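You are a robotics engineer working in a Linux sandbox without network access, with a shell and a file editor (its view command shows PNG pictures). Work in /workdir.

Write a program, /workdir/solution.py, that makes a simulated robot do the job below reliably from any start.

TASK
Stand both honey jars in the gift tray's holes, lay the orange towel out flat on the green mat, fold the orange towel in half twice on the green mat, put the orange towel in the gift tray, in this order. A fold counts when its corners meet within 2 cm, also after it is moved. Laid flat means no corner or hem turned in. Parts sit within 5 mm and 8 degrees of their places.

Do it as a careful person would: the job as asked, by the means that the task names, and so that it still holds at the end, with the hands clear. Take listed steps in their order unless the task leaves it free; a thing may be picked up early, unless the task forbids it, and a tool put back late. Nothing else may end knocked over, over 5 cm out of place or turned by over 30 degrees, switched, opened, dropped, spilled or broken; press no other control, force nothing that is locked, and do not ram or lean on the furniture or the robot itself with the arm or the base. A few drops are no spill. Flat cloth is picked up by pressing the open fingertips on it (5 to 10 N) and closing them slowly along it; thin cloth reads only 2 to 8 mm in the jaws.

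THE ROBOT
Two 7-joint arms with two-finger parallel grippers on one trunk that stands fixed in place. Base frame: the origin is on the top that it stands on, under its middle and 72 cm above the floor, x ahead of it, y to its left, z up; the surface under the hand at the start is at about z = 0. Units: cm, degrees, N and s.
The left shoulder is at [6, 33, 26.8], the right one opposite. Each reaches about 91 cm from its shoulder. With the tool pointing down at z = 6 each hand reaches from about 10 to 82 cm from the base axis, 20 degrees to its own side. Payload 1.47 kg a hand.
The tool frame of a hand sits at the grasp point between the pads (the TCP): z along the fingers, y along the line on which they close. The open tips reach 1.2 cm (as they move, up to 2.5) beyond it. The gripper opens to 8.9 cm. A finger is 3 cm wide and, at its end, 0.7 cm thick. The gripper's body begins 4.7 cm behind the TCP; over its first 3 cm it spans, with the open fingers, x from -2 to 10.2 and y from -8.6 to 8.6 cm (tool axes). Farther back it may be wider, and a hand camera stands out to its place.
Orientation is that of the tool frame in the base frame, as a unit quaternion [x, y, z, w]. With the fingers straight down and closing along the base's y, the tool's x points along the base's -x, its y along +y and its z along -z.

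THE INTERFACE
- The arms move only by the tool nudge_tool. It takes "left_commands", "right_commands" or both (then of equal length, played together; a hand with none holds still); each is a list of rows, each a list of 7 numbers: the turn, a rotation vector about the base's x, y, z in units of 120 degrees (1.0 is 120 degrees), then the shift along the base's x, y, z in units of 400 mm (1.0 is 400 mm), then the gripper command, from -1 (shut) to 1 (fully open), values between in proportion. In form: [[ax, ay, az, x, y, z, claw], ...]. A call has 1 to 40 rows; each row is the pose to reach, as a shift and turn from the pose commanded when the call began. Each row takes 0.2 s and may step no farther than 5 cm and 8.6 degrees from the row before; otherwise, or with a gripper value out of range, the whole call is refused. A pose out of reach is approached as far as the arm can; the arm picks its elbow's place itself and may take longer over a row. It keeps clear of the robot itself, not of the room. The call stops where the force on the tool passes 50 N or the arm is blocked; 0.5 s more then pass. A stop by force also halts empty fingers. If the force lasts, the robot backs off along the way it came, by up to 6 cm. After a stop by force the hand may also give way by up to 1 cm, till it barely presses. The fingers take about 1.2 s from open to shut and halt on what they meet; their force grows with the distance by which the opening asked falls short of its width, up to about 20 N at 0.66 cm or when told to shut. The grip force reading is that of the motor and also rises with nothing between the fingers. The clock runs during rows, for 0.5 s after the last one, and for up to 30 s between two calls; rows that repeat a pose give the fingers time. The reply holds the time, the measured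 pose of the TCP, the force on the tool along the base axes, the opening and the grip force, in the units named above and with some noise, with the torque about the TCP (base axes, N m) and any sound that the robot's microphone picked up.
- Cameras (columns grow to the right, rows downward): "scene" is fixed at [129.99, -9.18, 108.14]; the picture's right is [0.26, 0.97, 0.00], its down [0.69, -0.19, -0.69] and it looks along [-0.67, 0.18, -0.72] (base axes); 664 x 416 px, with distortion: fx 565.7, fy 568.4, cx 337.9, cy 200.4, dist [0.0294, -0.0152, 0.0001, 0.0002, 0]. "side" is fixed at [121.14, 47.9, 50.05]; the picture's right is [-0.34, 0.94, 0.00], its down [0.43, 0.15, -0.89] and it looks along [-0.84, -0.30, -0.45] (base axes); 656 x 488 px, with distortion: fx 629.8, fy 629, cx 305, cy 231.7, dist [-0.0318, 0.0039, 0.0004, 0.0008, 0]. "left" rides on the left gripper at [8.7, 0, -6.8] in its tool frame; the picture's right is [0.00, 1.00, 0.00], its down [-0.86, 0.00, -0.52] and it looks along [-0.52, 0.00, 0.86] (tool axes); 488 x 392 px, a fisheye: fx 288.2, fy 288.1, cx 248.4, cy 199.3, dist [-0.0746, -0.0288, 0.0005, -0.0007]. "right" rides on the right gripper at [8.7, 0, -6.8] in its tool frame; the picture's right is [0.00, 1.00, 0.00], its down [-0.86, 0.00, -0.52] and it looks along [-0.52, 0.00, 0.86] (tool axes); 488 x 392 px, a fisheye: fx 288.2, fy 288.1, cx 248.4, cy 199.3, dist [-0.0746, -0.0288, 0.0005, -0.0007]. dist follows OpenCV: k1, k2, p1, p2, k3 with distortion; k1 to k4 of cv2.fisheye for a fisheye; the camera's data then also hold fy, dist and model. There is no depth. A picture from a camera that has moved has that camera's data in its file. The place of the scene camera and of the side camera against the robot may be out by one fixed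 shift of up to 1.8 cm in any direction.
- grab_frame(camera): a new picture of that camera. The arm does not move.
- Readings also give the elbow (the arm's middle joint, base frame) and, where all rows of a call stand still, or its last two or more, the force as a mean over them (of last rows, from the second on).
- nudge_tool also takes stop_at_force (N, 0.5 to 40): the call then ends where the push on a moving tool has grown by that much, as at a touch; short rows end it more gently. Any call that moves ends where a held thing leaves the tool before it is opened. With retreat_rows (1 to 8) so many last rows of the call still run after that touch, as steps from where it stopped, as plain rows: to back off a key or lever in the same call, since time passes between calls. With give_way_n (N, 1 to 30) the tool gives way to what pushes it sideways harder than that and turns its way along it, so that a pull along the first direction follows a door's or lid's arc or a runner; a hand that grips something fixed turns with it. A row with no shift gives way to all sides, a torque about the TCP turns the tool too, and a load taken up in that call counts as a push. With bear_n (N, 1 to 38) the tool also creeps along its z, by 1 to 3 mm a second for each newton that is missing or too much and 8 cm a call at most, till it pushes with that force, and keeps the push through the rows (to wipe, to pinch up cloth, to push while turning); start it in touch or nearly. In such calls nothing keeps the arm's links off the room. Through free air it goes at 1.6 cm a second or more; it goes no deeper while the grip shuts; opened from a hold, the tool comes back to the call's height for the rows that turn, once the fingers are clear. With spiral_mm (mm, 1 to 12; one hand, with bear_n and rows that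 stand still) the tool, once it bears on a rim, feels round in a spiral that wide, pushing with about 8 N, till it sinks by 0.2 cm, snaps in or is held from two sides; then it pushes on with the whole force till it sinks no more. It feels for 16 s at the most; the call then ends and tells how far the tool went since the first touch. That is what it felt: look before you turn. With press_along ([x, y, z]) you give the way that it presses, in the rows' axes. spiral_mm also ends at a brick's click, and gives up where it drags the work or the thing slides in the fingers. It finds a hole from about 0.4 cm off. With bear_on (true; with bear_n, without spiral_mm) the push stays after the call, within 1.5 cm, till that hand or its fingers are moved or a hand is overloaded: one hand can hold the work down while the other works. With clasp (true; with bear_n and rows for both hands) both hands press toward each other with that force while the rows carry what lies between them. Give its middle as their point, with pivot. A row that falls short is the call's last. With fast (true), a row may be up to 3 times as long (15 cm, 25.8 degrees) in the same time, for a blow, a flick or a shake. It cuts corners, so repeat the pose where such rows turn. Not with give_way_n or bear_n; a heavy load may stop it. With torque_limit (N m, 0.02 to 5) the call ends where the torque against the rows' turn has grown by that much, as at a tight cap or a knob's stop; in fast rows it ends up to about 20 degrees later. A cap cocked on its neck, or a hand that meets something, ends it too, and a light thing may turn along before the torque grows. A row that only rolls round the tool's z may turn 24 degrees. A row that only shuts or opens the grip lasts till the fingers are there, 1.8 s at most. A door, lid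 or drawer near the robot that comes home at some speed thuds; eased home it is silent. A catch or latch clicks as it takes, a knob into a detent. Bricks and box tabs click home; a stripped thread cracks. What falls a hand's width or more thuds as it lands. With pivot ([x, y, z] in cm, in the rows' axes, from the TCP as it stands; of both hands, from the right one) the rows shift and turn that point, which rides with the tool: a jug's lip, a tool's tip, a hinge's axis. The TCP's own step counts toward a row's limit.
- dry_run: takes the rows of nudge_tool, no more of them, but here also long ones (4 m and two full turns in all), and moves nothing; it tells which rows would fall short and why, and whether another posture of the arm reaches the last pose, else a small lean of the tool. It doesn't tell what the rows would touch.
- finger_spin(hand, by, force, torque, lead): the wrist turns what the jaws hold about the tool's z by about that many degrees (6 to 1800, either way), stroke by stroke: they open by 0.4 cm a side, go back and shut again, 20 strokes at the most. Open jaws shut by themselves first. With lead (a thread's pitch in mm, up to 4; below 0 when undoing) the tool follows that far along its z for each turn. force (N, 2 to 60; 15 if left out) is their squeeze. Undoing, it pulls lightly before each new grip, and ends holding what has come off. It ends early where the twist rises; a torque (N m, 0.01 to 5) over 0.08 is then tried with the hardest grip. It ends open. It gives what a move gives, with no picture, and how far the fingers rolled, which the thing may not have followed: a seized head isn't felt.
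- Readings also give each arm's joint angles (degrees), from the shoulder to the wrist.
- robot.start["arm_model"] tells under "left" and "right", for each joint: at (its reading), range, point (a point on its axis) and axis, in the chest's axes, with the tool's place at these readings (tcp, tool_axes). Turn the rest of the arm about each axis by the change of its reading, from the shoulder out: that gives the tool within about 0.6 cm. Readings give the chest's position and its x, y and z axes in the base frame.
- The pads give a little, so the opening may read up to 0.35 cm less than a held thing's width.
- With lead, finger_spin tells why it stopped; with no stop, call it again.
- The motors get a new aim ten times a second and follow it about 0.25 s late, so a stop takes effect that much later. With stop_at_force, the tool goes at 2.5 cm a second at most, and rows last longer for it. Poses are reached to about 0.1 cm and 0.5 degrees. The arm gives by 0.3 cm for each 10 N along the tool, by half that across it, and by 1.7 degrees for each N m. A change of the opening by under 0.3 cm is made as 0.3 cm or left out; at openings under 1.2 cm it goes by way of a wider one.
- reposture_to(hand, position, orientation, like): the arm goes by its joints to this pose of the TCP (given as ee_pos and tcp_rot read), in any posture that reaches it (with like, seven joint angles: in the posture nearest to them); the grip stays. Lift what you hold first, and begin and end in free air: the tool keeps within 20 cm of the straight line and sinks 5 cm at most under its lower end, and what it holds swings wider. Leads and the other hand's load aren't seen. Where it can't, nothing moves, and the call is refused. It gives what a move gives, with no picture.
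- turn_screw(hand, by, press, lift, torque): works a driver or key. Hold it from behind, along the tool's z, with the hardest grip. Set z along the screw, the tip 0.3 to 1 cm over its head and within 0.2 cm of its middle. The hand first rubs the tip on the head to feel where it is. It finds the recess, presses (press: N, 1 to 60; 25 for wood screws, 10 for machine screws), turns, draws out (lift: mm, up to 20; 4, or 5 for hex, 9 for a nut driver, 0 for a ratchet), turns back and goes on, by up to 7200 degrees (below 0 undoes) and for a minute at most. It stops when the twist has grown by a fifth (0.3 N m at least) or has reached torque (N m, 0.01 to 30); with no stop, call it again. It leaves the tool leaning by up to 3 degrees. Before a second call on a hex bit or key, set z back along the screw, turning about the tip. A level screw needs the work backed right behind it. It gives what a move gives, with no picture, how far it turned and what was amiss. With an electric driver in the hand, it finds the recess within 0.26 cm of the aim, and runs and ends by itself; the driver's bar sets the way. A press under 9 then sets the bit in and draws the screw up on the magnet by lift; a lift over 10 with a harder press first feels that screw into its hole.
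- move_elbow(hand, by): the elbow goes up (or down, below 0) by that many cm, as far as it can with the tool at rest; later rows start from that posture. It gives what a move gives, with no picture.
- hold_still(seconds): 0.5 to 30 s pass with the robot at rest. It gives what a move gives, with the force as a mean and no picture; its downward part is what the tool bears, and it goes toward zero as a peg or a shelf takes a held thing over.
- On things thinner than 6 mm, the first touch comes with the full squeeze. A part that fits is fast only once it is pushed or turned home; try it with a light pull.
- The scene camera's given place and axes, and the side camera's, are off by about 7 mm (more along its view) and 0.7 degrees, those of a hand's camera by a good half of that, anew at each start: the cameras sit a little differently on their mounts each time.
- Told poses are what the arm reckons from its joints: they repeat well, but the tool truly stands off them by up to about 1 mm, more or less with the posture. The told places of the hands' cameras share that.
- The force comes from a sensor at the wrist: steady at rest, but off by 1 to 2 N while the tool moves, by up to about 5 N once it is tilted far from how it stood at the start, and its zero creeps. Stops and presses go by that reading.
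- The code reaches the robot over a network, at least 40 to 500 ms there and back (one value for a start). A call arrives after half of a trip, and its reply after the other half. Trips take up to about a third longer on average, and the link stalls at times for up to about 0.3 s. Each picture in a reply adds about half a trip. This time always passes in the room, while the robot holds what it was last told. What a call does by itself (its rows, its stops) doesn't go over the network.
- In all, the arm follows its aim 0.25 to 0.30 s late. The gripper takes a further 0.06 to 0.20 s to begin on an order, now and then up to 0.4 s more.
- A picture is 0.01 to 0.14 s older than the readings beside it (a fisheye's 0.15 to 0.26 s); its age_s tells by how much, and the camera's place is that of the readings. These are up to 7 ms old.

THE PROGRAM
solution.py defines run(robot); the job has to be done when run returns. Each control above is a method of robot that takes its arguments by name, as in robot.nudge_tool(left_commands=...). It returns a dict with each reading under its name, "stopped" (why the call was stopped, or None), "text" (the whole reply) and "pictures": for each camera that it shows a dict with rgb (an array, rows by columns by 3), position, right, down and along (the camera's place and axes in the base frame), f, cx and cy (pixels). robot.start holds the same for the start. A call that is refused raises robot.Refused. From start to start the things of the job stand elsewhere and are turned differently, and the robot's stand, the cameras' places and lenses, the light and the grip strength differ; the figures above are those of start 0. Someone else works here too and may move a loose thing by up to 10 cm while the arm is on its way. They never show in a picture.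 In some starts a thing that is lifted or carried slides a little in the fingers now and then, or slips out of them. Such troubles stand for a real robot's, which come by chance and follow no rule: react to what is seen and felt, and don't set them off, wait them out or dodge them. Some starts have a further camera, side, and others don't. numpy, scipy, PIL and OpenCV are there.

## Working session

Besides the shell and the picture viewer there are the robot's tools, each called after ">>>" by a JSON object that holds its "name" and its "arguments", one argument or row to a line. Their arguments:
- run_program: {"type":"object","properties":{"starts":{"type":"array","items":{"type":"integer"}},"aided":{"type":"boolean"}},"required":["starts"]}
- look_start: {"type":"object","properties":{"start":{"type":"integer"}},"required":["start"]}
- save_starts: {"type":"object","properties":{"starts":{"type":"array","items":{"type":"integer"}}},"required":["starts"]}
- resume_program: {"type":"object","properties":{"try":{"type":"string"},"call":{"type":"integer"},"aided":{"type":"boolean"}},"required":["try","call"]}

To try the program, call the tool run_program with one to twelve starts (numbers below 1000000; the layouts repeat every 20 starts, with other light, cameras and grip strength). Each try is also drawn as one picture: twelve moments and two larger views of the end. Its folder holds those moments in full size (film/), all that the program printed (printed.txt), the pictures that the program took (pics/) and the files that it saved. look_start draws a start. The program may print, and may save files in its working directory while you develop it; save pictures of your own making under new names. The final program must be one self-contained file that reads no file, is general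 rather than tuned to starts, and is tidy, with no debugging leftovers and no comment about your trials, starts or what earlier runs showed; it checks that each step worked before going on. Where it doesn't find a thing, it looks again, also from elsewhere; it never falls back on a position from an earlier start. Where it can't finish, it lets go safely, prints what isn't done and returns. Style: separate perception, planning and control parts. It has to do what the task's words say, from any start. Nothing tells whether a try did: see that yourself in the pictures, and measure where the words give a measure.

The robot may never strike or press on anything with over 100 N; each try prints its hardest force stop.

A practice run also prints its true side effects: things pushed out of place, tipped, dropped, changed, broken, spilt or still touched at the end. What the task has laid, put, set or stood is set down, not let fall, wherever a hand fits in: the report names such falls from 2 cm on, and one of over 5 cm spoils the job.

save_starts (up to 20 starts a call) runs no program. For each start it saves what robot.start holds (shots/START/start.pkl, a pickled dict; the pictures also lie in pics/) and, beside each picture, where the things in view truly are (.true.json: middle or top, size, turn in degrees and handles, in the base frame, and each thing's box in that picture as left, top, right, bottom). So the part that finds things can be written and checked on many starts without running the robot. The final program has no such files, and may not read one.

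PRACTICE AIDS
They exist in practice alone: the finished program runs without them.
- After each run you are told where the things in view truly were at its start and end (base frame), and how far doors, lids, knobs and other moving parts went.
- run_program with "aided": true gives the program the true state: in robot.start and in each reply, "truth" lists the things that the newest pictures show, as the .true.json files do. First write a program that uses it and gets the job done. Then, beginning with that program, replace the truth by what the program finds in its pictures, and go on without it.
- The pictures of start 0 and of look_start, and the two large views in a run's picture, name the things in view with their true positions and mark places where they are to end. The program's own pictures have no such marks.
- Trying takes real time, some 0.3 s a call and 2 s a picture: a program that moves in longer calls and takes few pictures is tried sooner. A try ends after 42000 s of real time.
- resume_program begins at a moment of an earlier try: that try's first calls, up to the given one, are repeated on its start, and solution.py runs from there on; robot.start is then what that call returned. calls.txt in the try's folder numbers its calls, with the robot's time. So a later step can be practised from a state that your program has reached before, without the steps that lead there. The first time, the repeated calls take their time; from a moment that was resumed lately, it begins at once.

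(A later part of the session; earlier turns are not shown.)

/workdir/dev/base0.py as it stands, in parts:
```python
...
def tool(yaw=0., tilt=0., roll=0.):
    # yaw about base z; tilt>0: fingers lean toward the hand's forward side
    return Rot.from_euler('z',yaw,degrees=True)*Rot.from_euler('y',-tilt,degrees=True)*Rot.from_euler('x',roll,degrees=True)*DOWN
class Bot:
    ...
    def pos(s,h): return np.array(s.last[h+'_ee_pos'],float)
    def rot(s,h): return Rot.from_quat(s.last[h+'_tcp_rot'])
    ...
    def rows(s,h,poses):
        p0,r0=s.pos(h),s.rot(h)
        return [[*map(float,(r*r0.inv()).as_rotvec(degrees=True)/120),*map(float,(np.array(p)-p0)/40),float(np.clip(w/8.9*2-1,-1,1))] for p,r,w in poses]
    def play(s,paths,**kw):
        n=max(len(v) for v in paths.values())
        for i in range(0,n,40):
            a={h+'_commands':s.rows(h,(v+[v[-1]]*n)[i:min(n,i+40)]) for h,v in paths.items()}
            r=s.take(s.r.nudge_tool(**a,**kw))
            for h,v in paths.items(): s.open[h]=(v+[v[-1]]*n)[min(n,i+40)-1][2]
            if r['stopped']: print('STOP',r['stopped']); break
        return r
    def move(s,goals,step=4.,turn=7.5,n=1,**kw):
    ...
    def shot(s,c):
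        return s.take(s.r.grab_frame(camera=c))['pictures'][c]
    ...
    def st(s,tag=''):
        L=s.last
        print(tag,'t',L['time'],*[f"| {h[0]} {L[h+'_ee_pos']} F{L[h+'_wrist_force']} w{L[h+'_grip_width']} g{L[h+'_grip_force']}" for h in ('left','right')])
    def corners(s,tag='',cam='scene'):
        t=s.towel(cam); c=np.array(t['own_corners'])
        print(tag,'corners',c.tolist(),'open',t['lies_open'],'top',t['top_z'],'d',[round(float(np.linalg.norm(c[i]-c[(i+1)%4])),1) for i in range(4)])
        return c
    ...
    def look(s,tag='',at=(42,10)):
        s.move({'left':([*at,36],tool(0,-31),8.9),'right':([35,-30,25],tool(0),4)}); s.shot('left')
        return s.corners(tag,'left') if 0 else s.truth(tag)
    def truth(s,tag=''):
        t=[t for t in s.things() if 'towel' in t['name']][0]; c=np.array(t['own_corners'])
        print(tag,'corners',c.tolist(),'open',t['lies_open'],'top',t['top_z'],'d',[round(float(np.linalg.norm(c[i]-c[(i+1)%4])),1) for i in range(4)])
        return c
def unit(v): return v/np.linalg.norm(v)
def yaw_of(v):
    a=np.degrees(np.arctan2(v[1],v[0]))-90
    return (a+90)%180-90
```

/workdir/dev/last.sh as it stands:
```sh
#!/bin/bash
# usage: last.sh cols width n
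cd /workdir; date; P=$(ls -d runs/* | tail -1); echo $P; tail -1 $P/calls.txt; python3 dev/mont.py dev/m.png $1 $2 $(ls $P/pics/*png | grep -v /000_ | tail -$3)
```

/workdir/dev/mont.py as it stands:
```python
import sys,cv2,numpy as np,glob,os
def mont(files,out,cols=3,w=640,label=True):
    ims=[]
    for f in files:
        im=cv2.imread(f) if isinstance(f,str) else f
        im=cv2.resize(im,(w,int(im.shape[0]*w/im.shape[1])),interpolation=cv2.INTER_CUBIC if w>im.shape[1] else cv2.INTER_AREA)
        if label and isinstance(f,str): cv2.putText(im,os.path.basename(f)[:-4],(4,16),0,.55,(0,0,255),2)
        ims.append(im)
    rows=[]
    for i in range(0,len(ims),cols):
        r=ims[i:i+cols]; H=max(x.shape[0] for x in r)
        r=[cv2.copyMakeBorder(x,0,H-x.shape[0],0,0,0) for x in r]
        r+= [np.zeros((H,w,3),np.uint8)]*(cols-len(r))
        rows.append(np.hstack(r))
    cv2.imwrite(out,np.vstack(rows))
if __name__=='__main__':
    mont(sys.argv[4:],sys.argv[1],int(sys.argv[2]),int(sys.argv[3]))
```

>>> {"name": "resume_program", "arguments": {
  "try": "runs/005_start0",
  "call": 77,
  "aided": true
}}

```text
start 0: the program ran to its end; ended at 310 s after 97 calls; force stops 0; side effects: none; picture: runs/007_start0/film.png
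truly, at the start (base frame, cm): little honey jar middle [42.1, 20.3, 3.8], turned 66.0 degrees; little honey jar middle [42.7, 30.6, 3.8], turned 115.0 degrees; orange towel middle [49.5, -22.0, 2.1], its own corners [[38.7, -31.2, 0.6], [40.2, -22.8, 0.1], [61.4, -16.7, 0.7], [45.2, -26.2, 5.6]], 20% lying open; green mat top [40.0, 10.5, 0.0], turned 90.0 degrees; gift tray top [47.5, 48.0, 0.5], turned 90.0 degrees; gift tray middle [44.0, 48.0, 1.8], turned 90.0 degrees
truly, at the end (base frame, cm): little honey jar middle [30.1, 41.0, 4.3], turned 65.0 degrees; little honey jar middle [30.1, 55.0, 4.3], turned 116.0 degrees; orange towel middle [38.6, 9.6, 0.3], its own corners [[26.5, 32.9, 0.1], [57.0, 28.2, 0.2], [50.0, -13.8, 0.1], [28.4, -9.7, 0.3]], 88% lying open; green mat top [40.0, 10.5, 0.0], turned 90.0 degrees; gift tray top [47.5, 48.0, 0.5], turned 90.0 degrees; gift tray middle [44.1, 48.0, 1.8], turned 90.0 degrees; entrance slide middle [42.2, 34.5, -29.1], turned 90.0 degrees; feed hole cork middle [36.5, -6.0, -30.0], turned 90.0 degrees; hive feeder middle [37.0, 23.2, -26.3], turned 90.0 degrees; crown board middle [37.9, -25.5, -29.8], turned 90.0 degrees
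0.8, 42.0, 22.0, 42.3]
===== (4, 1.5, 1.0, 90, 6) (3, 1.5, 0.8, 90, 6)
pinched t 243.5 | l [54.14, 26.9, 6.84] F[0.4, 0.0, 0.2] w0.0 g16.3 | r [48.14, -11.58, 3.96] F[0.1, 0.1, 0.0] w0.0 g16.1
lifted t 245.2 | l [53.15, 26.81, 11.9] F[0.3, 0.0, 0.0] w0.0 g16.2 | r [47.09, -11.55, 8.93] F[-0.1, 0.4, 0.0] w0.0 g16.1
up corners [[25.7, 32.9, 0.1], [56.1, 28.1, 0.1], [49.2, -13.3, 0.1], [27.5, -9.4, 0.3]] open 0.88 top 2.7 d [30.8, 42.0, 22.0, 42.3]
after corners [[25.7, 32.9, 0.1], [56.1, 28.1, 0.1], [49.2, -13.3, 0.1], [27.5, -9.4, 0.3]] open 0.88 top 2.7 d [30.8, 42.0, 22.0, 42.3]
===== (4, 2, 2, 45, 6) (4, 2, 2, -45, 6)
pinched t 261.1 | l [53.98, 27.36, 8.37] F[0.3, -0.1, 0.1] w1.52 g0.1 | r [48.0, -11.43, 5.31] F[-0.1, 0.3, 0.2] w1.52 g0.0
lifted t 262.8 | l [52.95, 27.23, 13.49] F[0.5, -0.1, 0.1] w0.0 g14.5 | r [47.02, -11.43, 10.25] F[0.3, 0.1, 0.3] w0.0 g16.1
up corners [[25.7, 32.9, 0.1], [56.1, 28.1, 0.1], [49.2, -13.3, 0.1], [27.5, -9.4, 0.3]] open 0.88 top 2.7 d [30.8, 42.0, 22.0, 42.3]
after corners [[25.7, 32.9, 0.1], [56.1, 28.1, 0.1], [49.2, -13.3, 0.1], [27.5, -9.4, 0.3]] open 0.88 top 2.7 d [30.8, 42.0, 22.0, 42.3]
STOP stopped in row 6 (right hand): the held thing left the tool; the commanded pose is now the measured one
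===== (3, 1.5, 1.5, -45, 9) (3, 1.5, 1.5, 45, 9)
pinched t 279.7 | l [54.47, 26.82, 2.67] F[-0.1, -0.1, 1.7] w0.84 g0.4 | r [48.19, -11.43, 2.68] F[-0.3, -0.5, 2.4] w0.84 g0.6
lifted t 281.4 | l [53.47, 26.76, 7.64] F[0.4, -0.2, -0.1] w0.0 g3.2 | r [47.23, -11.42, 7.64] F[0.1, 0.3, 0.2] w0.0 g15.8
up corners [[26.5, 32.9, 0.2], [57.0, 28.1, 0.3], [49.5, -13.6, 0.1], [28.1, -9.7, 0.3]] open 0.87 top 2.7 d [30.9, 42.4, 21.8, 42.6]
after corners [[26.5, 32.9, 0.2], [57.0, 28.1, 0.3], [49.5, -13.6, 0.1], [28.1, -9.7, 0.3]] open 0.87 top 2.7 d [30.9, 42.4, 21.8, 42.6]
===== (2.5, 2, 1.5, 0, 9) (2.5, 2, 0.3, 0, 9)
pinched t 301.9 | l [55.24, 26.41, 2.59] F[0.1, 0.0, 9.0] w0.0 g2.1 | r [49.73, -11.57, 2.58] F[0.2, -0.8, 7.7] w0.0 g16.7
STOP stopped in row 4 (right hand): the held thing left the tool; the commanded pose is now the measured one
lifted t 303.4 | l [54.33, 26.44, 5.83] F[0.3, -0.8, -0.1] w0.0 g0.6 | r [48.78, -11.58, 5.92] F[0.1, -0.1, 0.2] w0.0 g16.2
up corners [[26.5, 32.9, 0.1], [57.0, 28.2, 0.2], [50.0, -13.8, 0.1], [28.4, -9.7, 0.3]] open 0.88 top 2.7 d [30.9, 42.6, 22.0, 42.6]
after corners [[26.5, 32.9, 0.1], [57.0, 28.2, 0.2], [50.0, -13.8, 0.1], [28.4, -9.7, 0.3]] open 0.88 top 2.7 d [30.9, 42.6, 22.0, 42.6]
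```

```bash
cd /workdir; P=$(ls -d runs/* | tail -1); python3 dev/mont.py dev/m.png 4 380 $(ls $P/pics/*png | grep -v /000_ | grep -v scene)
```

```text
(no output)
```

View /workdir/dev/m.png

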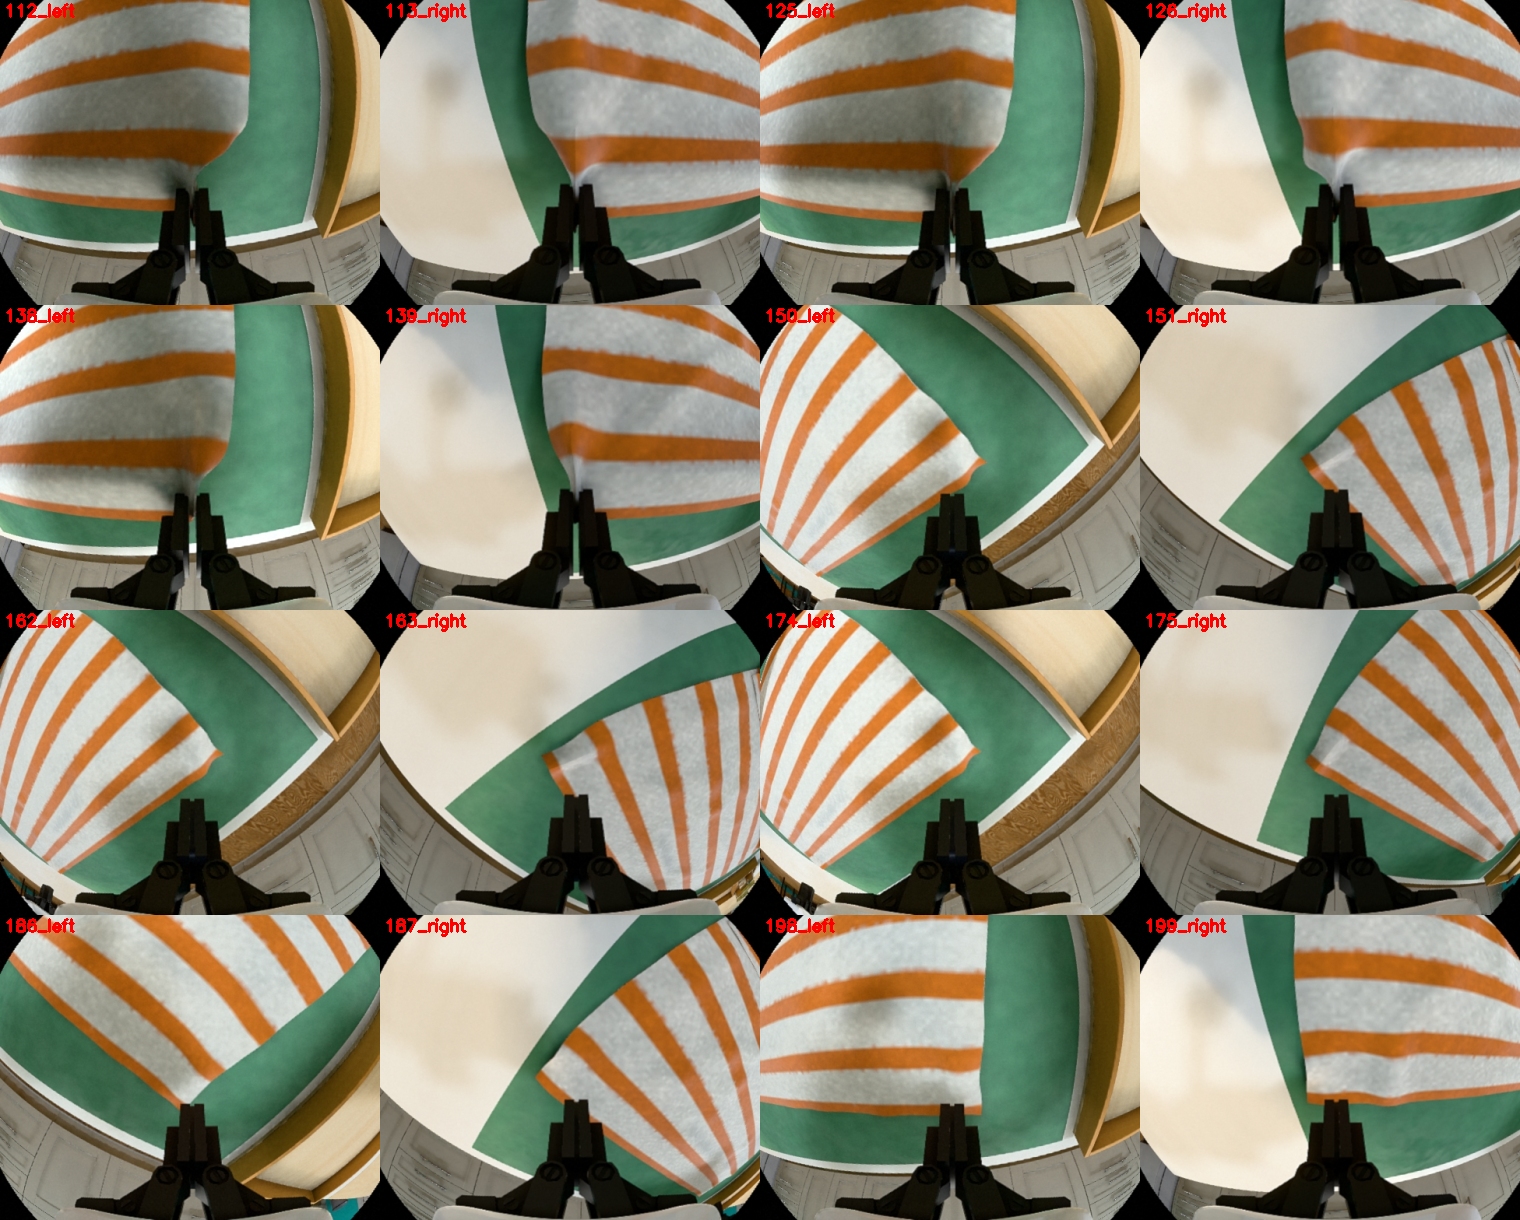

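```bash
cd /workdir; head -32 runs/007_start0/printed.txt | cut -c1-190
```

```text
 corners [[24.0, 30.5, 0.1], [55.5, 29.4, 0.2], [48.8, -13.7, 0.5], [26.7, -9.2, 0.3]] open 0.87 top 2.0 d [31.5, 43.6, 22.6, 39.8]
===== (4, 2.8, 0.5, 0, 6) (4, 2.8, 1.5, 0, 6)
pinched t 158.9 | l [54.51, 25.7, 2.61] F[-1.9, -11.5, 6.9] w0.29 g20.2 | r [47.97, -9.76, 2.63] F[0.3, 12.2, 6.0] w0.29 g19.9
lifted t 160.6 | l [53.33, 25.71, 7.33] F[-1.9, -13.5, -0.1] w0.29 g19.8 | r [46.85, -9.82, 7.28] F[2.0, 13.5, -0.1] w0.29 g20.2
up corners [[25.1, 33.1, 0.1], [53.6, 25.9, 3.3], [48.4, -10.2, 3.2], [27.1, -9.1, 0.3]] open 0.81 top 6.0 d [29.6, 36.5, 21.5, 42.2]
after corners [[25.1, 33.1, 0.1], [55.7, 27.8, 0.4], [49.0, -13.1, 0.1], [27.2, -9.2, 0.3]] open 0.87 top 2.7 d [31.1, 41.4, 22.1, 42.4]
===== (3, 2.3, 1.5, 0, 6) (3, 2.3, 0.5, 0, 6)
pinched t 186.1 | l [53.87, 25.12, 2.63] F[-0.5, -7.2, 5.1] w0.29 g19.9 | r [49.08, -10.13, 2.63] F[-0.1, 6.2, 6.1] w0.35 g8.5
lifted t 187.8 | l [52.76, 25.17, 7.29] F[-1.2, -8.0, -0.2] w0.29 g19.7 | r [47.92, -10.19, 7.31] F[1.1, 8.3, 0.0] w0.33 g7.9
up corners [[25.4, 33.1, 0.1], [54.3, 25.6, 3.4], [48.3, -10.6, 3.4], [27.2, -9.2, 0.3]] open 0.82 top 6.1 d [30.0, 36.7, 21.4, 42.3]
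after corners [[25.4, 33.1, 0.1], [56.0, 27.5, 0.2], [49.0, -13.3, 0.2], [27.2, -9.3, 0.3]] open 0.87 top 2.7 d [31.1, 41.4, 22.2, 42.4]
===== (4, 1.0, 1.0, 0, 6) (3, 1.0, 1.0, 0, 6)
pinched t 208.5 | l [54.93, 26.25, 2.61] F[-1.5, -4.3, 5.8] w0.35 g4.4 | r [48.3, -11.72, 2.67] F[-0.7, 3.8, 7.9] w0.29 g10.1
lifted t 210.2 | l [53.75, 26.22, 7.27] F[-0.8, -5.5, -0.1] w0.4 g4.6 | r [47.14, -11.83, 7.22] F[0.8, 5.6, -0.3] w0.29 g9.9
up corners [[25.7, 32.9, 0.1], [53.5, 26.9, 3.7], [48.2, -12.0, 4.6], [27.5, -9.4, 0.3]] open 0.83 top 6.1 d [28.7, 39.3, 21.3, 42.3]
after corners [[25.7, 32.9, 0.1], [56.1, 28.1, 0.1], [49.2, -13.1, 0.2], [27.5, -9.4, 0.3]] open 0.88 top 2.7 d [30.8, 41.8, 22.0, 42.3]
===== (4, 1.5, 2.5, 90, 6) (3, 1.5, 2.0, 90, 6)
pinched t 226.6 | l [54.18, 26.77, 4.49] F[0.3, 0.0, 0.3] w0.0 g16.7 | r [47.9, -11.61, 3.66] F[0.1, 0.2, -0.1] w0.0 g16.4
lifted t 228.4 | l [53.14, 26.85, 9.49] F[0.3, -0.1, 0.0] w0.0 g15.9 | r [46.92, -11.65, 8.76] F[0.0, 0.0, 0.0] w0.0 g16.2
up corners [[25.7, 32.9, 0.1], [56.1, 28.1, 0.1], [49.2, -13.3, 0.1], [27.5, -9.4, 0.3]] open 0.88 top 2.7 d [30.8, 42.0, 22.0, 42.3]
after corners [[25.7, 32.9, 0.1], [56.1, 28.1, 0.1], [49.2, -13.3, 0.1], [27.5, -9.4, 0.3]] open 0.88 top 2.7 d [30.8, 42.0, 22.0, 42.3]
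===== (4, 1.5, 1.0, 90, 6) (3, 1.5, 0.8, 90, 6)
pinched t 243.5 | l [54.14, 26.9, 6.84] F[0.4, 0.0, 0.2] w0.0 g16.3 | r [48.14, -11.58, 3.96] F[0.1, 0.1, 0.0] w0.0 g16.1
lifted t 245.2 | l [53.15, 26.81, 11.9] F[0.3, 0.0, 0.0] w0.0 g16.2 | r [47.09, -11.55, 8.93] F[-0.1, 0.4, 0.0] w0.0 g16.1
up corners [[25.7, 32.9, 0.1], [56.1, 28.1, 0.1], [49.2, -13.3, 0.1], [27.5, -9.4, 0.3]] open 0.88 top 2.7 d [30.8, 42.0, 22.0, 42.3]
after corners [[25.7, 32.9, 0.1], [56.1, 28.1, 0.1], [49.2, -13.3, 0.1], [27.5, -9.4, 0.3]] open 0.88 top 2.7 d [30.8, 42.0, 22.0, 42.3]
===== (4, 2, 2, 45, 6) (4, 2, 2, -45, 6)
pinched t 261.1 | l [53.98, 27.36, 8.37] F[0.3, -0.1, 0.1] w1.52 g0.1 | r [48.0, -11.43, 5.31] F[-0.1, 0.3, 0.2] w1.52 g0.0
lifted t 262.8 | l [52.95, 27.23, 13.49] F[0.5, -0.1, 0.1] w0.0 g14.5 | r [47.02, -11.43, 10.25] F[0.3, 0.1, 0.3] w0.0 g16.1
up corners [[25.7, 32.9, 0.1], [56.1, 28.1, 0.1], [49.2, -13.3, 0.1], [27.5, -9.4, 0.3]] open 0.88 top 2.7 d [30.8, 42.0, 22.0, 42.3]
after corners [[25.7, 32.9, 0.1], [56.1, 28.1, 0.1], [49.2, -13.3, 0.1], [27.5, -9.4, 0.3]] open 0.88 top 2.7 d [30.8, 42.0, 22.0, 42.3]
STOP stopped in row 6 (right hand): the held thing left the tool; the commanded pose is now the measured one
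```

```bash
cd /workdir && cat >> dev/base0.py <<'E'
def pinch3(b,goals,w=3.5,F=6,z=2.9):
    """goals: hand -> (xy, rot, shift while closing)"""
    b.move({h:([*g[0],z+4],g[1],w) for h,g in goals.items()})
    b.move({h:([*g[0],z],g[1],w) for h,g in goals.items()},step=2)
    t0=b.last['time']
    ws=[w]+list(np.linspace(w,.9,6)[1:])+[0,0]
    P={h:b.pos(h) for h in goals}
    b.play({h:[(P[h]+np.r_[np.array(g[2])*(1-x/w),0],g[1],x) for x in ws] for h,g in goals.items()},bear_n=F); b.st('pinched %.1f'%(b.last['time']-t0))
def release(b,hands,w=3.5,up=8):
    b.move({h:(None,None,w) for h in hands},n=3)
    b.move({h:(b.pos(h)+[0,0,up],None,w) for h in hands})
E
cat > dev/e7.py <<'E'
def run(robot):
    b=Bot(robot)
    c=b.corners()[:,:2]
    u=unit(c[1]-c[2]); v=np.array([-u[1],u[0]]); y=yaw_of(u)
    pinch3(b,{'left':(c[1]-u*1.6+v*0.5,tool(y),-u*.8),'right':(c[2]+u*1.6+v*0.5,tool(y),u*.8)})
    d=np.linalg.norm(b.pos('left')-b.pos('right'))
    def both(x,z,step=3): b.move({'left':([x,10+d/2,z],tool(0),0),'right':([x,10-d/2,z],tool(0),0)},step=step); b.st()
    both(26,35); 
    b.corners('up','side')
    both(57,3.2,2.5)
    release(b,('left','right'))
    c=b.look('laid3')[:,:2]
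    # fold far edge to the near edge
    u=unit(c[1]-c[2]); v=np.array([-u[1],u[0]]); y=yaw_of(u)
    pinch3(b,{'left':(c[1]-u*1.6+v*0.5,tool(y),-u*.8),'right':(c[2]+u*1.6+v*0.5,tool(y),u*.8)})
    P={h:b.pos(h) for h in ('left','right')}
    L=np.linalg.norm(c[1]-c[0])-1.0
    paths={h:[] for h in P}
    for t in np.linspace(0,1,21)[1:]:
        s=L*(1-np.cos(np.pi*t))/2; z=np.sin(np.pi*t)*L/2*.75+1.0*t
        for h in P: paths[h].append((P[h]+np.r_[v*s,z],tool(y,60*t),0))
    for h in P:
        # keep the tip, not the TCP, on the path
        paths[h]=[(p-[0,0,2.3]-r.apply([0,0,2.3]),r,w) for p,r,w in paths[h]]
    b.play(paths); b.st('folded'); b.corners('f','side'); b.shot('left'); b.shot('right')
    release(b,('left','right'))
    b.look('fold1'); b.shot('side')
E
cat dev/base0.py dev/e7.py > solution.py
```

```text
(no output)
```

>>> {"name": "resume_program", "arguments": {
  "try": "runs/005_start0",
  "call": 77,
  "aided": true
}}

```text
start 0: the program ran to its end; ended at 194 s after 23 calls; force stops 0; side effects: none; picture: runs/008_start0/film.png
truly, at the start (base frame, cm): little honey jar middle [42.1, 20.3, 3.8], turned 66.0 degrees; little honey jar middle [42.7, 30.6, 3.8], turned 115.0 degrees; orange towel middle [49.5, -22.0, 2.1], its own corners [[38.7, -31.2, 0.6], [40.2, -22.8, 0.1], [61.4, -16.7, 0.7], [45.2, -26.2, 5.6]], 20% lying open; green mat top [40.0, 10.5, 0.0], turned 90.0 degrees; gift tray top [47.5, 48.0, 0.5], turned 90.0 degrees; gift tray middle [44.0, 48.0, 1.8], turned 90.0 degrees
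truly, at the end (base frame, cm): little honey jar middle [30.1, 41.0, 4.3], turned 65.0 degrees; little honey jar middle [30.1, 55.0, 4.3], turned 116.0 degrees; orange towel middle [35.4, 11.0, 0.4], its own corners [[27.3, 32.2, 0.3], [39.0, 32.4, 0.5], [39.8, -9.3, 0.5], [27.1, -10.6, 0.9]], 46% lying open; green mat top [40.0, 10.5, 0.0], turned 90.0 degrees; gift tray top [47.5, 48.0, 0.5], turned 90.0 degrees
 corners [[24.0, 30.5, 0.1], [55.5, 29.4, 0.2], [48.8, -13.7, 0.5], [26.7, -9.2, 0.3]] open 0.87 top 2.0 d [31.5, 43.6, 22.6, 39.8]
pinched 2.5 t 155.6 | l [54.74, 26.82, 2.62] F[-0.4, -2.6, 5.4] w0.29 g7.5 | r [48.81, -10.99, 2.61] F[-1.3, 1.6, 7.2] w0.29 g8.2
 t 159.5 | l [25.88, 29.24, 34.67] F[-0.2, -3.9, -0.4] w0.29 g7.6 | r [25.9, -9.21, 34.54] F[0.0, 4.5, -0.1] w0.29 g8.5
up corners [[21.7, 32.2, 5.4], [26.4, 29.3, 32.1], [26.3, -9.2, 32.1], [20.0, -10.7, 5.9]] open 0.17 top 33.5 d [27.3, 38.5, 27.0, 42.9]
 t 164.5 | l [57.04, 29.14, 3.3] F[0.3, -2.5, 0.1] w0.29 g7.6 | r [56.96, -9.03, 3.27] F[0.2, 2.9, 0.4] w0.29 g8.8
laid3 corners [[27.7, 32.2, 0.3], [58.4, 30.6, 0.1], [57.6, -10.0, 0.1], [27.0, -10.6, 0.9]] open 0.96 top 1.7 d [30.7, 40.6, 30.6, 42.8]
pinched 2.5 t 179.5 | l [58.09, 28.3, 2.6] F[-0.1, 1.8, 6.2] w0.29 g6.8 | r [57.32, -7.69, 2.59] F[-0.4, -1.4, 5.4] w0.29 g5.4
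folded t 183.2 | l [35.8, 28.73, 12.67] F[0.4, 0.2, -0.2] w0.29 g6.9 | r [34.02, -7.17, 12.29] F[0.0, 0.1, -0.3] w0.29 g4.8
f corners [[27.3, 32.2, 0.3], [37.6, 28.7, 11.0], [36.0, -7.2, 10.7], [27.1, -10.6, 0.9]] open 0.45 top 12.0 d [15.3, 35.9, 13.7, 42.8]
fold1 corners [[27.3, 32.2, 0.3], [39.0, 32.4, 0.5], [39.8, -9.3, 0.5], [27.1, -10.6, 0.9]] open 0.46 top 1.9 d [11.7, 41.7, 12.8, 42.8]
```

```bash
/workdir/dev/last.sh 3 500 7
```

```text
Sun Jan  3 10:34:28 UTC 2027
runs/008_start0
100 193.6 s grab_frame
```

View /workdir/dev/m.png

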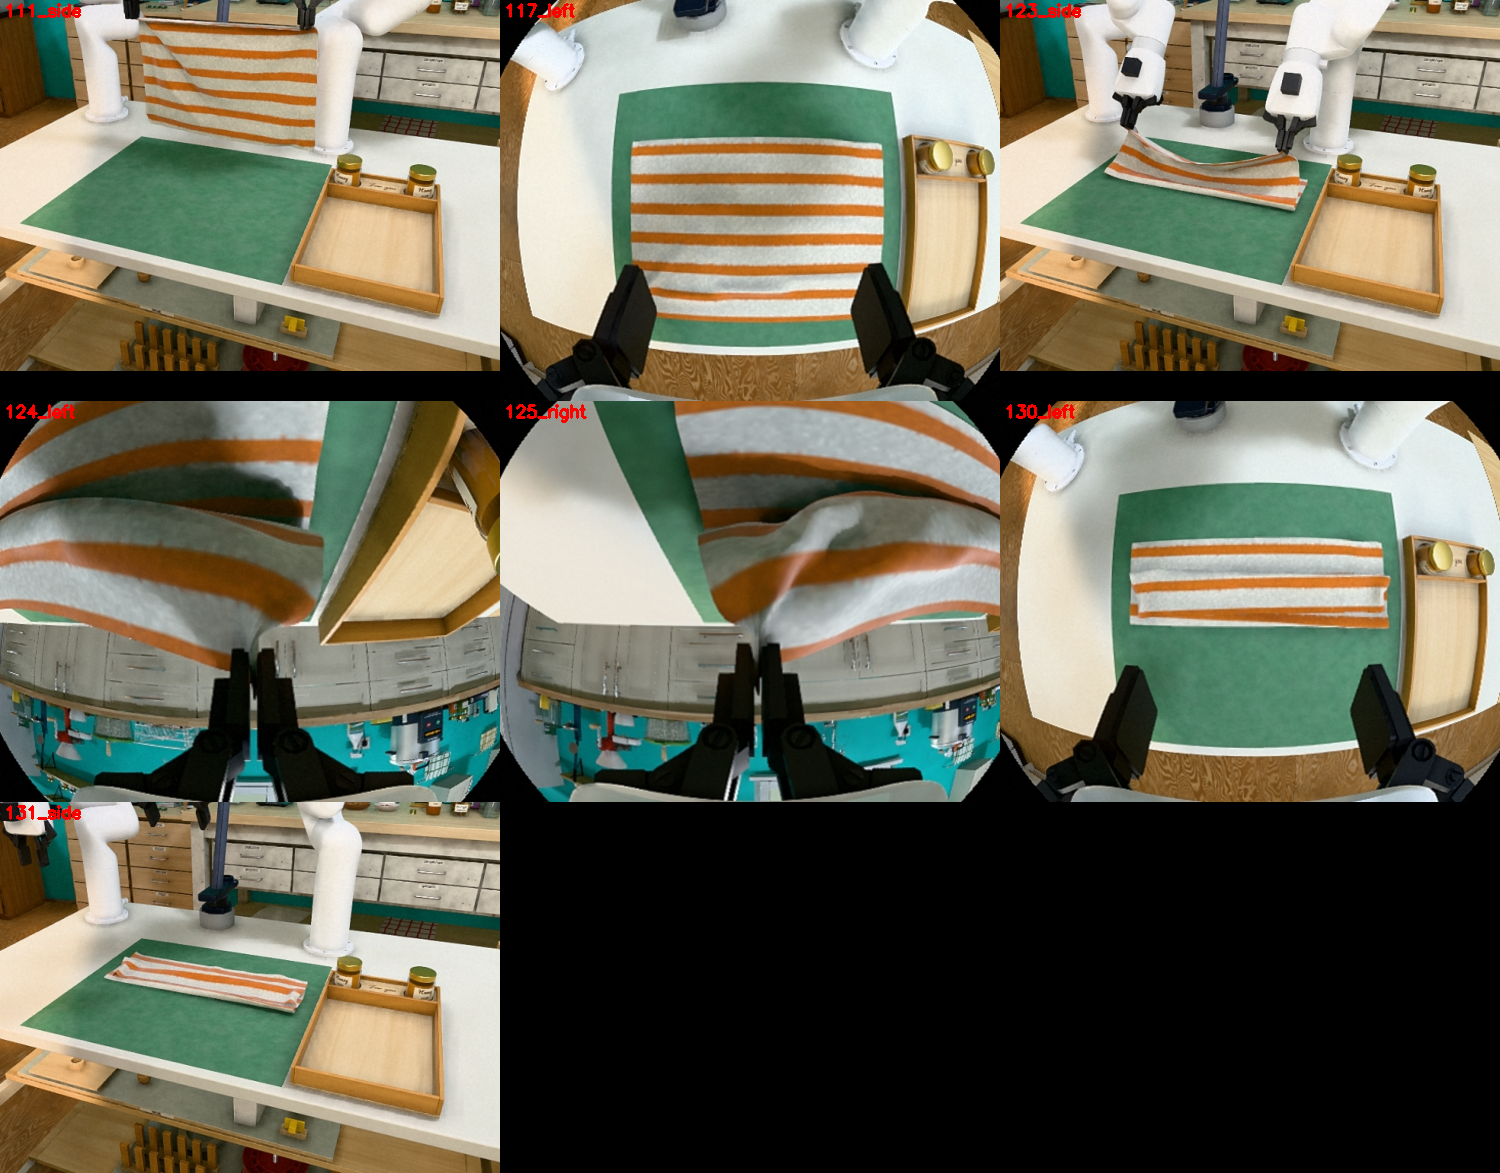

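```bash
cd /workdir && cat > dev/e8.py <<'E'
def run(robot):
    b=Bot(robot)
    b.move({'left':([40,30,20],tool(0),0),'right':([40,-40,30],tool(0),0)})
    def dry(h,poses):
        t=time.time()
        r=robot.dry_run(**{h+'_commands':b.rows(h,poses)}); return r
    r=dry('left',[([x,33,3],tool(0),0) for x in range(40,8,-1)]); print(r.keys()); print(r['text'])
    r=dry('left',[([15,33,3],tool(0),0)]); print(r['text'])
    r=dry('left',[([30,33,3],tool(0),0)]); print(r['text'])
    r=dry('left',[([x,33,3],tool(0,-30),0) for x in range(40,8,-1)]); print(r['text'])
    r=dry('left',[([x,20,3],tool(0),0) for x in range(40,8,-1)]); print(r['text'])
    r=dry('left',[([x,33,3],tool(180),0) for x in range(40,8,-1)]); print(r['text'])
    t=time.time()
    for i in range(10): r=dry('left',[([x,33,3],tool(90),0) for x in range(40,8,-1)])
    print(r['text'],time.time()-t, robot.hold_still(seconds=.5)['time'])
E
cat dev/base0.py dev/e8.py > solution.py
```

```text
(no output)
```

>>> {"name": "run_program", "arguments": {
  "starts": [0],
  "aided": true
}}

```text
start 0: the program ran to its end; ended at 10 s after 18 calls; force stops 0; side effects: none; picture: runs/009_start0/film.png
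truly, at the start (base frame, cm): little honey jar middle [42.1, 20.3, 3.8], turned 66.0 degrees; little honey jar middle [42.7, 30.6, 3.8], turned 115.0 degrees; orange towel middle [49.5, -22.0, 2.1], its own corners [[38.7, -31.2, 0.6], [40.2, -22.8, 0.1], [61.4, -16.7, 0.7], [45.2, -26.2, 5.6]], 20% lying open; green mat top [40.0, 10.5, 0.0], turned 90.0 degrees; gift tray top [47.5, 48.0, 0.5], turned 90.0 degrees; gift tray middle [44.0, 48.0, 1.8], turned 90.0 degrees
truly, at the end (base frame, cm): little honey jar middle [42.1, 20.3, 3.8], turned 66.0 degrees; little honey jar middle [42.7, 30.6, 3.8], turned 115.0 degrees; orange towel middle [49.5, -22.0, 2.1], its own corners [[38.7, -31.2, 0.6], [40.2, -22.8, 0.1], [61.4, -16.7, 0.7], [45.2, -26.2, 5.6]], 20% lying open; green mat top [40.0, 10.5, 0.0], turned 90.0 degrees; gift tray top [47.5, 48.0, 0.5], turned 90.0 degrees; gift tray middle [44.0, 48.0, 1.8], turned 90.0 degrees
dict_keys(['stopped', 'text', 'left hand would fall short', 'truth', 'pictures'])
left hand would fall short: row 18, 19, 20, 21, 22, 23, 24, 25, 26, 27, 28, 29, 30, 31, 32 (row 18: the arm would meet the robot's body; short by 1.3 cm and 0.0 degrees; no clear posture reaches the last pose from here)
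left hand would fall short: row 1 (row 1: the arm would meet the robot's body; short by 10.6 cm and 0.0 degrees; no clear posture reaches the last pose from here)
every row is in reach
left hand would fall short: row 23, 24, 25, 26, 27, 28, 29, 30, 31, 32 (row 23: the arm would meet the robot's body; short by 0.5 cm and 0.0 degrees; no clear posture reaches the last pose from here)
left hand would fall short: row 24, 25, 26, 27, 28, 29, 30, 31, 32 (row 24: joint 4 at its end (1 is at the shoulder); short by 1.0 cm and 0.0 degrees; another posture of the arm reaches the last pose)
left hand would fall short: row 18, 19, 20, 21, 22, 23, 24, 25, 26, 27, 28, 29, 30, 31, 32 (row 18: joint 4 at its end (1 is at the shoulder); short by 1.0 cm and 0.0 degrees; no clear posture reaches the last pose from here)
left hand would fall short: row 18, 19, 20, 21, 22, 23, 24, 25, 26, 27, 28, 29, 30, 31, 32 (row 18: joint 4 at its end (1 is at the shoulder); short by 1.0 cm and 0.0 degrees; no clear posture reaches the last pose from here) 6.4868433475494385 9.7
```

```bash
cd /workdir && cat > dev/e8.py <<'E'
import re
def run(robot):
    b=Bot(robot)
    b.move({'left':([45,35,15],tool(0),0),'right':([40,-45,30],tool(0),0)})
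    def dry(h,poses):
        r=robot.dry_run(**{h+'_commands':b.rows(h,poses)})
        t=r['text']
        if 'every row' in t: return 'ok'
        k=int(re.search(r'row (\d+)',t).group(1)); why=re.search(r'\(row \d+: ([^;]*)',t).group(1)
        why={'the arm would meet the robot\'s body':'B'}.get(why,why[:8].replace('joint ','j'))
        return f"{[round(float(v)) for v in poses[k-1][0]]}{why}"
    for h,ys in (('left',(36,30,24,16,8,-2,-12,-22)),('right',(-26,-18,-10,0,10,22,33))):
        if h=='right': b.move({'left':([45,50,30],tool(0),0),'right':([45,-20,15],tool(0),0)})
        for z,tl in ((3,0),(3,-20),(3,-35),(3,20),(35,0),(35,-25)):
            print(h,'z',z,'tilt',tl,[dry(h,[([x,y,z],tool(0,tl),0) for x in range(42,6,-1)]) for y in ys])
        for z,tl in ((3,0),(3,-20),(3,-35),(35,0),(35,25)):
            print(h,'far z',z,'tilt',tl,[dry(h,[([x,y,z],tool(0,tl),0) for x in range(42,80,2)]) for y in ys[::2]])
E
cat dev/base0.py dev/e8.py > solution.py
```

```text
(no output)
```

>>> {"name": "run_program", "arguments": {
  "starts": [0],
  "aided": true
}}

```text
start 0: the program ran to its end; ended at 50 s after 132 calls; force stops 0; side effects: none; picture: runs/010_start0/film.png
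truly, at the start (base frame, cm): little honey jar middle [42.1, 20.3, 3.8], turned 66.0 degrees; little honey jar middle [42.7, 30.6, 3.8], turned 115.0 degrees; orange towel middle [49.5, -22.0, 2.1], its own corners [[38.7, -31.2, 0.6], [40.2, -22.8, 0.1], [61.4, -16.7, 0.7], [45.2, -26.2, 5.6]], 20% lying open; green mat top [40.0, 10.5, 0.0], turned 90.0 degrees; gift tray top [47.5, 48.0, 0.5], turned 90.0 degrees; gift tray middle [44.0, 48.0, 1.8], turned 90.0 degrees
truly, at the end (base frame, cm): little honey jar middle [42.1, 20.3, 3.8], turned 66.0 degrees; little honey jar middle [42.7, 30.6, 3.8], turned 115.0 degrees; orange towel middle [49.5, -22.0, 2.1], its own corners [[38.7, -31.2, 0.6], [40.2, -22.8, 0.1], [61.4, -16.7, 0.7], [45.2, -26.2, 5.6]], 20% lying open; green mat top [40.0, 10.5, 0.0], turned 90.0 degrees; gift tray top [47.5, 48.0, 0.5], turned 90.0 degrees; gift tray middle [44.0, 48.0, 1.8], turned 90.0 degrees
left z 3 tilt 0 ['[25, 36, 3]B', '[23, 30, 3]j4 ', '[21, 24, 3]B', '[10, 16, 3]B', 'ok', '[12, -2, 3]B', 'ok', '[12, -22, 3]B']
left z 3 tilt -20 ['[20, 36, 3]B', '[20, 30, 3]B', '[13, 24, 3]B', 'ok', 'ok', '[7, -2, 3]B', 'ok', '[10, -22, 3]B']
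left z 3 tilt -35 ['[17, 36, 3]B', '[16, 30, 3]B', '[11, 24, 3]B', 'ok', 'ok', 'ok', 'ok', '[42, -22, 3]the arm ']
left z 3 tilt 20 ['[27, 36, 3]B', '[27, 30, 3]B', '[21, 24, 3]B', '[18, 16, 3]B', 'ok', '[16, -2, 3]B', 'ok', '[18, -22, 3]the arm ']
left z 35 tilt 0 ['ok', 'ok', 'ok', 'ok', 'ok', 'ok', 'ok', '[42, -22, 35]the arm ']
left z 35 tilt -25 ['[7, 36, 35]B', 'ok', 'ok', 'ok', 'ok', 'ok', '[42, -12, 35]the arm ', '[42, -22, 35]the arm ']
left far z 3 tilt 0 ['ok', 'ok', '[76, 8, 3]the arm ', '[64, -12, 3]the arm ']
left far z 3 tilt -20 ['[70, 36, 3]j7 ', '[70, 24, 3]j1 ', '[66, 8, 3]the arm ', '[56, -12, 3]the arm ']
left far z 3 tilt -35 ['[64, 36, 3]j7 ', '[64, 24, 3]j1 ', '[60, 8, 3]the arm ', '[50, -12, 3]the arm ']
left far z 35 tilt 0 ['[70, 36, 35]j7 ', '[70, 24, 35]j7 ', '[66, 8, 35]the arm ', '[52, -12, 35]the arm ']
left far z 35 tilt 25 ['ok', 'ok', '[78, 8, 35]the arm ', '[66, -12, 35]the arm ']
right z 3 tilt 0 ['[21, -26, 3]j4 ', '[14, -18, 3]j4 ', 'ok', '[12, 0, 3]B', 'ok', '[12, 22, 3]B', '[42, 33, 3]the arm ']
right z 3 tilt -20 ['[15, -26, 3]j4,', 'ok', 'ok', '[7, 0, 3]B', 'ok', '[10, 22, 3]B', '[42, 33, 3]the arm ']
right z 3 tilt -35 ['[13, -26, 3]B', 'ok', 'ok', '[7, 0, 3]B', 'ok', '[42, 22, 3]the arm ', '[42, 33, 3]the arm ']
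right z 3 tilt 20 ['[25, -26, 3]B', '[22, -18, 3]B', 'ok', '[16, 0, 3]B', 'ok', '[15, 22, 3]B', '[27, 33, 3]the arm ']
right z 35 tilt 0 ['ok', 'ok', 'ok', 'ok', 'ok', '[42, 22, 35]the arm ', '[42, 33, 35]the arm ']
right z 35 tilt -25 ['ok', 'ok', 'ok', 'ok', 'ok', '[42, 22, 35]the arm ', '[42, 33, 35]the arm ']
right far z 3 tilt 0 ['ok', '[76, -10, 3]the arm ', '[66, 10, 3]the arm ', '[42, 33, 3]the arm ']
right far z 3 tilt -20 ['[70, -26, 3]j7 ', '[68, -10, 3]the arm ', '[56, 10, 3]the arm ', '[42, 33, 3]the arm ']
right far z 3 tilt -35 ['[64, -26, 3]j7 ', '[60, -10, 3]the arm ', '[50, 10, 3]the arm ', '[42, 33, 3]the arm ']
right far z 35 tilt 0 ['[70, -26, 35]j7 ', '[66, -10, 35]the arm ', '[54, 10, 35]the arm ', '[42, 33, 35]the arm ']
right far z 35 tilt 25 ['ok', 'ok', '[68, 10, 35]the arm ', '[42, 33, 35]the arm ']
```

```bash
cd /workdir && tail -24 runs/008_start0/calls.txt | tr '\n' ';'; cat >> dev/base0.py <<'E'
def pinch4(b,goals,w=3.5,F=6,z=2.9,**kw):
    b.move({h:([*g[0],z+4],g[1],w) for h,g in goals.items()})
    b.move({h:([*g[0],z],g[1],w) for h,g in goals.items()},step=2)
    t0=b.last['time']
    ws=[w]+list(np.arange(w-.5,1.4,-.5))+[0,0]
    P={h:b.pos(h) for h in goals}
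    b.play({h:[(P[h]+np.r_[np.array(g[2])*(1-x/w),0],g[1],x) for x in ws] for h,g in goals.items()},bear_n=F,**kw); b.st('pinched %.1f'%(b.last['time']-t0))
def arc(b,hands,v,L,rots=None,hf=.75,zend=1.0,n=20):
    paths={}
    for h in hands:
        r0=b.rot(h); r1=rots[h] if rots else r0; rv=(r1*r0.inv()).as_rotvec()
        tip=b.pos(h)+r0.apply([0,0,2.3]); paths[h]=[]
        for t in np.linspace(0,1,n+1)[1:]:
            s=L*(1-np.cos(np.pi*t))/2; z=np.sin(np.pi*t)*L/2*hf+zend*t; r=Rot.from_rotvec(rv*t)*r0
            paths[h].append((tip+np.r_[v*s,z]-r.apply([0,0,2.3]),r,0))
    b.play(paths)
E
cat > dev/e9.py <<'E'
def run(robot):
    b=Bot(robot)
    c=b.truth()[:,:2]; H=('left','right')
    u=unit(c[1]-c[2]); v=np.array([-u[1],u[0]]); y=yaw_of(u)
    pinch4(b,{'left':(c[1]-u*1.3+v*0.2,tool(y),-u*.3),'right':(c[2]+u*1.3+v*0.2,tool(y),u*.3)})
    L=np.linalg.norm(c[1]-c[0])-0.4
    arc(b,H,v,L); b.st('folded'); b.corners('f','side'); b.shot('left'); b.shot('right')
    release(b,H)
    c=b.look('fold1')[:,:2]; b.shot('side')
    # second fold, right end to left end, scoop with the left hand
    m=(c[2]+c[3])/2+[7.5,0]; 
    b.move({'left':([35,40,25],tool(0),4)})
    pinch4(b,{'right':(m+[0,.8],tool(0),(0,0))},w=4,z=3.0); b.shot('right')
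    b.move({'right':(b.pos('right')+[0,1,4],None,0)}); b.st(); b.corners('lift','side'); b.shot('right')
E
cat dev/base0.py dev/e9.py > solution.py
```

```text
77 146.5 s grab_frame;78 147.0 s grab_frame;79 150.8 s nudge_tool;80 153.1 s nudge_tool;81 155.6 s nudge_tool;82 159.5 s nudge_tool;83 159.8 s grab_frame;84 164.5 s nudge_tool;85 166.8 s nudge_tool;86 168.1 s nudge_tool;87 171.3 s nudge_tool;88 171.6 s grab_frame;89 175.5 s nudge_tool;90 177.0 s nudge_tool;91 179.5 s nudge_tool;92 183.2 s nudge_tool;93 183.6 s grab_frame;94 184.1 s grab_frame;95 184.5 s grab_frame;96 188.2 s nudge_tool;97 189.3 s nudge_tool;98 192.7 s nudge_tool;99 193.1 s grab_frame;100 193.6 s grab_frame;
```

>>> {"name": "resume_program", "arguments": {
  "try": "runs/008_start0",
  "call": 88,
  "aided": true
}}

```text
start 0: the program ran to its end; ended at 211 s after 20 calls; force stops 0; side effects: gift towel is still touched; picture: runs/011_start0/film.png
truly, at the start (base frame, cm): little honey jar middle [42.1, 20.3, 3.8], turned 66.0 degrees; little honey jar middle [42.7, 30.6, 3.8], turned 115.0 degrees; orange towel middle [49.5, -22.0, 2.1], its own corners [[38.7, -31.2, 0.6], [40.2, -22.8, 0.1], [61.4, -16.7, 0.7], [45.2, -26.2, 5.6]], 20% lying open; green mat top [40.0, 10.5, 0.0], turned 90.0 degrees; gift tray top [47.5, 48.0, 0.5], turned 90.0 degrees; gift tray middle [44.0, 48.0, 1.8], turned 90.0 degrees
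truly, at the end (base frame, cm): little honey jar middle [30.1, 41.0, 4.3], turned 65.0 degrees; little honey jar middle [30.1, 55.0, 4.3], turned 116.0 degrees; orange towel middle [30.5, 10.2, 0.6], its own corners [[27.6, 31.5, 0.1], [28.1, 31.0, 0.5], [27.8, -8.9, 2.6], [28.6, -11.4, 0.4]], 47% lying open; green mat top [40.0, 10.5, 0.0], turned 90.0 degrees; gift tray top [47.5, 48.0, 0.5], turned 90.0 degrees; gift tray middle [44.1, 48.0, 1.8], turned 90.0 degrees; feed hole cork middle [36.5, -6.0, -30.0], turned 90.0 degrees; hive board middle [28.5, 2.0, -30.9], turned 90.0 degrees; crown board middle [37.9, -25.5, -29.8], turned 90.0 degrees
 corners [[27.7, 32.2, 0.3], [58.4, 30.6, 0.1], [57.6, -10.0, 0.1], [27.0, -10.6, 0.9]] open 0.96 top 1.7 d [30.7, 40.6, 30.6, 42.8]
pinched 4.2 t 182.0 | l [58.3, 28.89, 2.6] F[0.0, -0.8, 6.2] w0.33 g5.4 | r [57.53, -8.24, 2.64] F[-0.6, -0.5, 5.9] w0.48 g4.4
folded t 186.9 | l [27.81, 29.65, 3.28] F[0.3, 0.1, 0.0] w0.29 g3.7 | r [26.97, -7.72, 3.2] F[0.0, -0.2, -0.1] w0.24 g20.4
f corners [[27.3, 32.3, 0.1], [27.9, 29.7, 0.8], [27.2, -7.7, 0.7], [26.9, -10.7, 0.6]] open 0.49 top 2.2 d [2.8, 37.4, 3.0, 43.0]
fold1 corners [[27.3, 32.3, 0.1], [27.8, 31.8, 0.6], [27.2, -8.9, 0.4], [26.9, -10.7, 0.4]] open 0.49 top 2.0 d [0.9, 40.7, 1.8, 43.0]
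pinched 3.7 t 207.9 | l [35.03, 40.0, 25.02] F[0.4, 0.1, 0.1] w4.0 g0.1 | r [34.6, -8.85, 2.67] F[-1.5, 1.3, 6.0] w0.53 g20.3
 t 209.9 | l [35.04, 40.0, 25.02] F[0.4, 0.0, 0.0] w4.0 g0.1 | r [34.46, -7.97, 6.3] F[-0.1, 0.1, -0.2] w0.53 g19.8
lift corners [[27.6, 31.5, 0.1], [28.1, 31.0, 0.5], [27.8, -8.9, 2.6], [28.6, -11.4, 0.4]] open 0.47 top 5.3 d [0.8, 40.0, 3.4, 42.9]
```

```bash
/workdir/dev/last.sh 4 420 8
```

```text
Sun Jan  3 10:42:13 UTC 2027
runs/011_start0
108 210.7 s grab_frame
```

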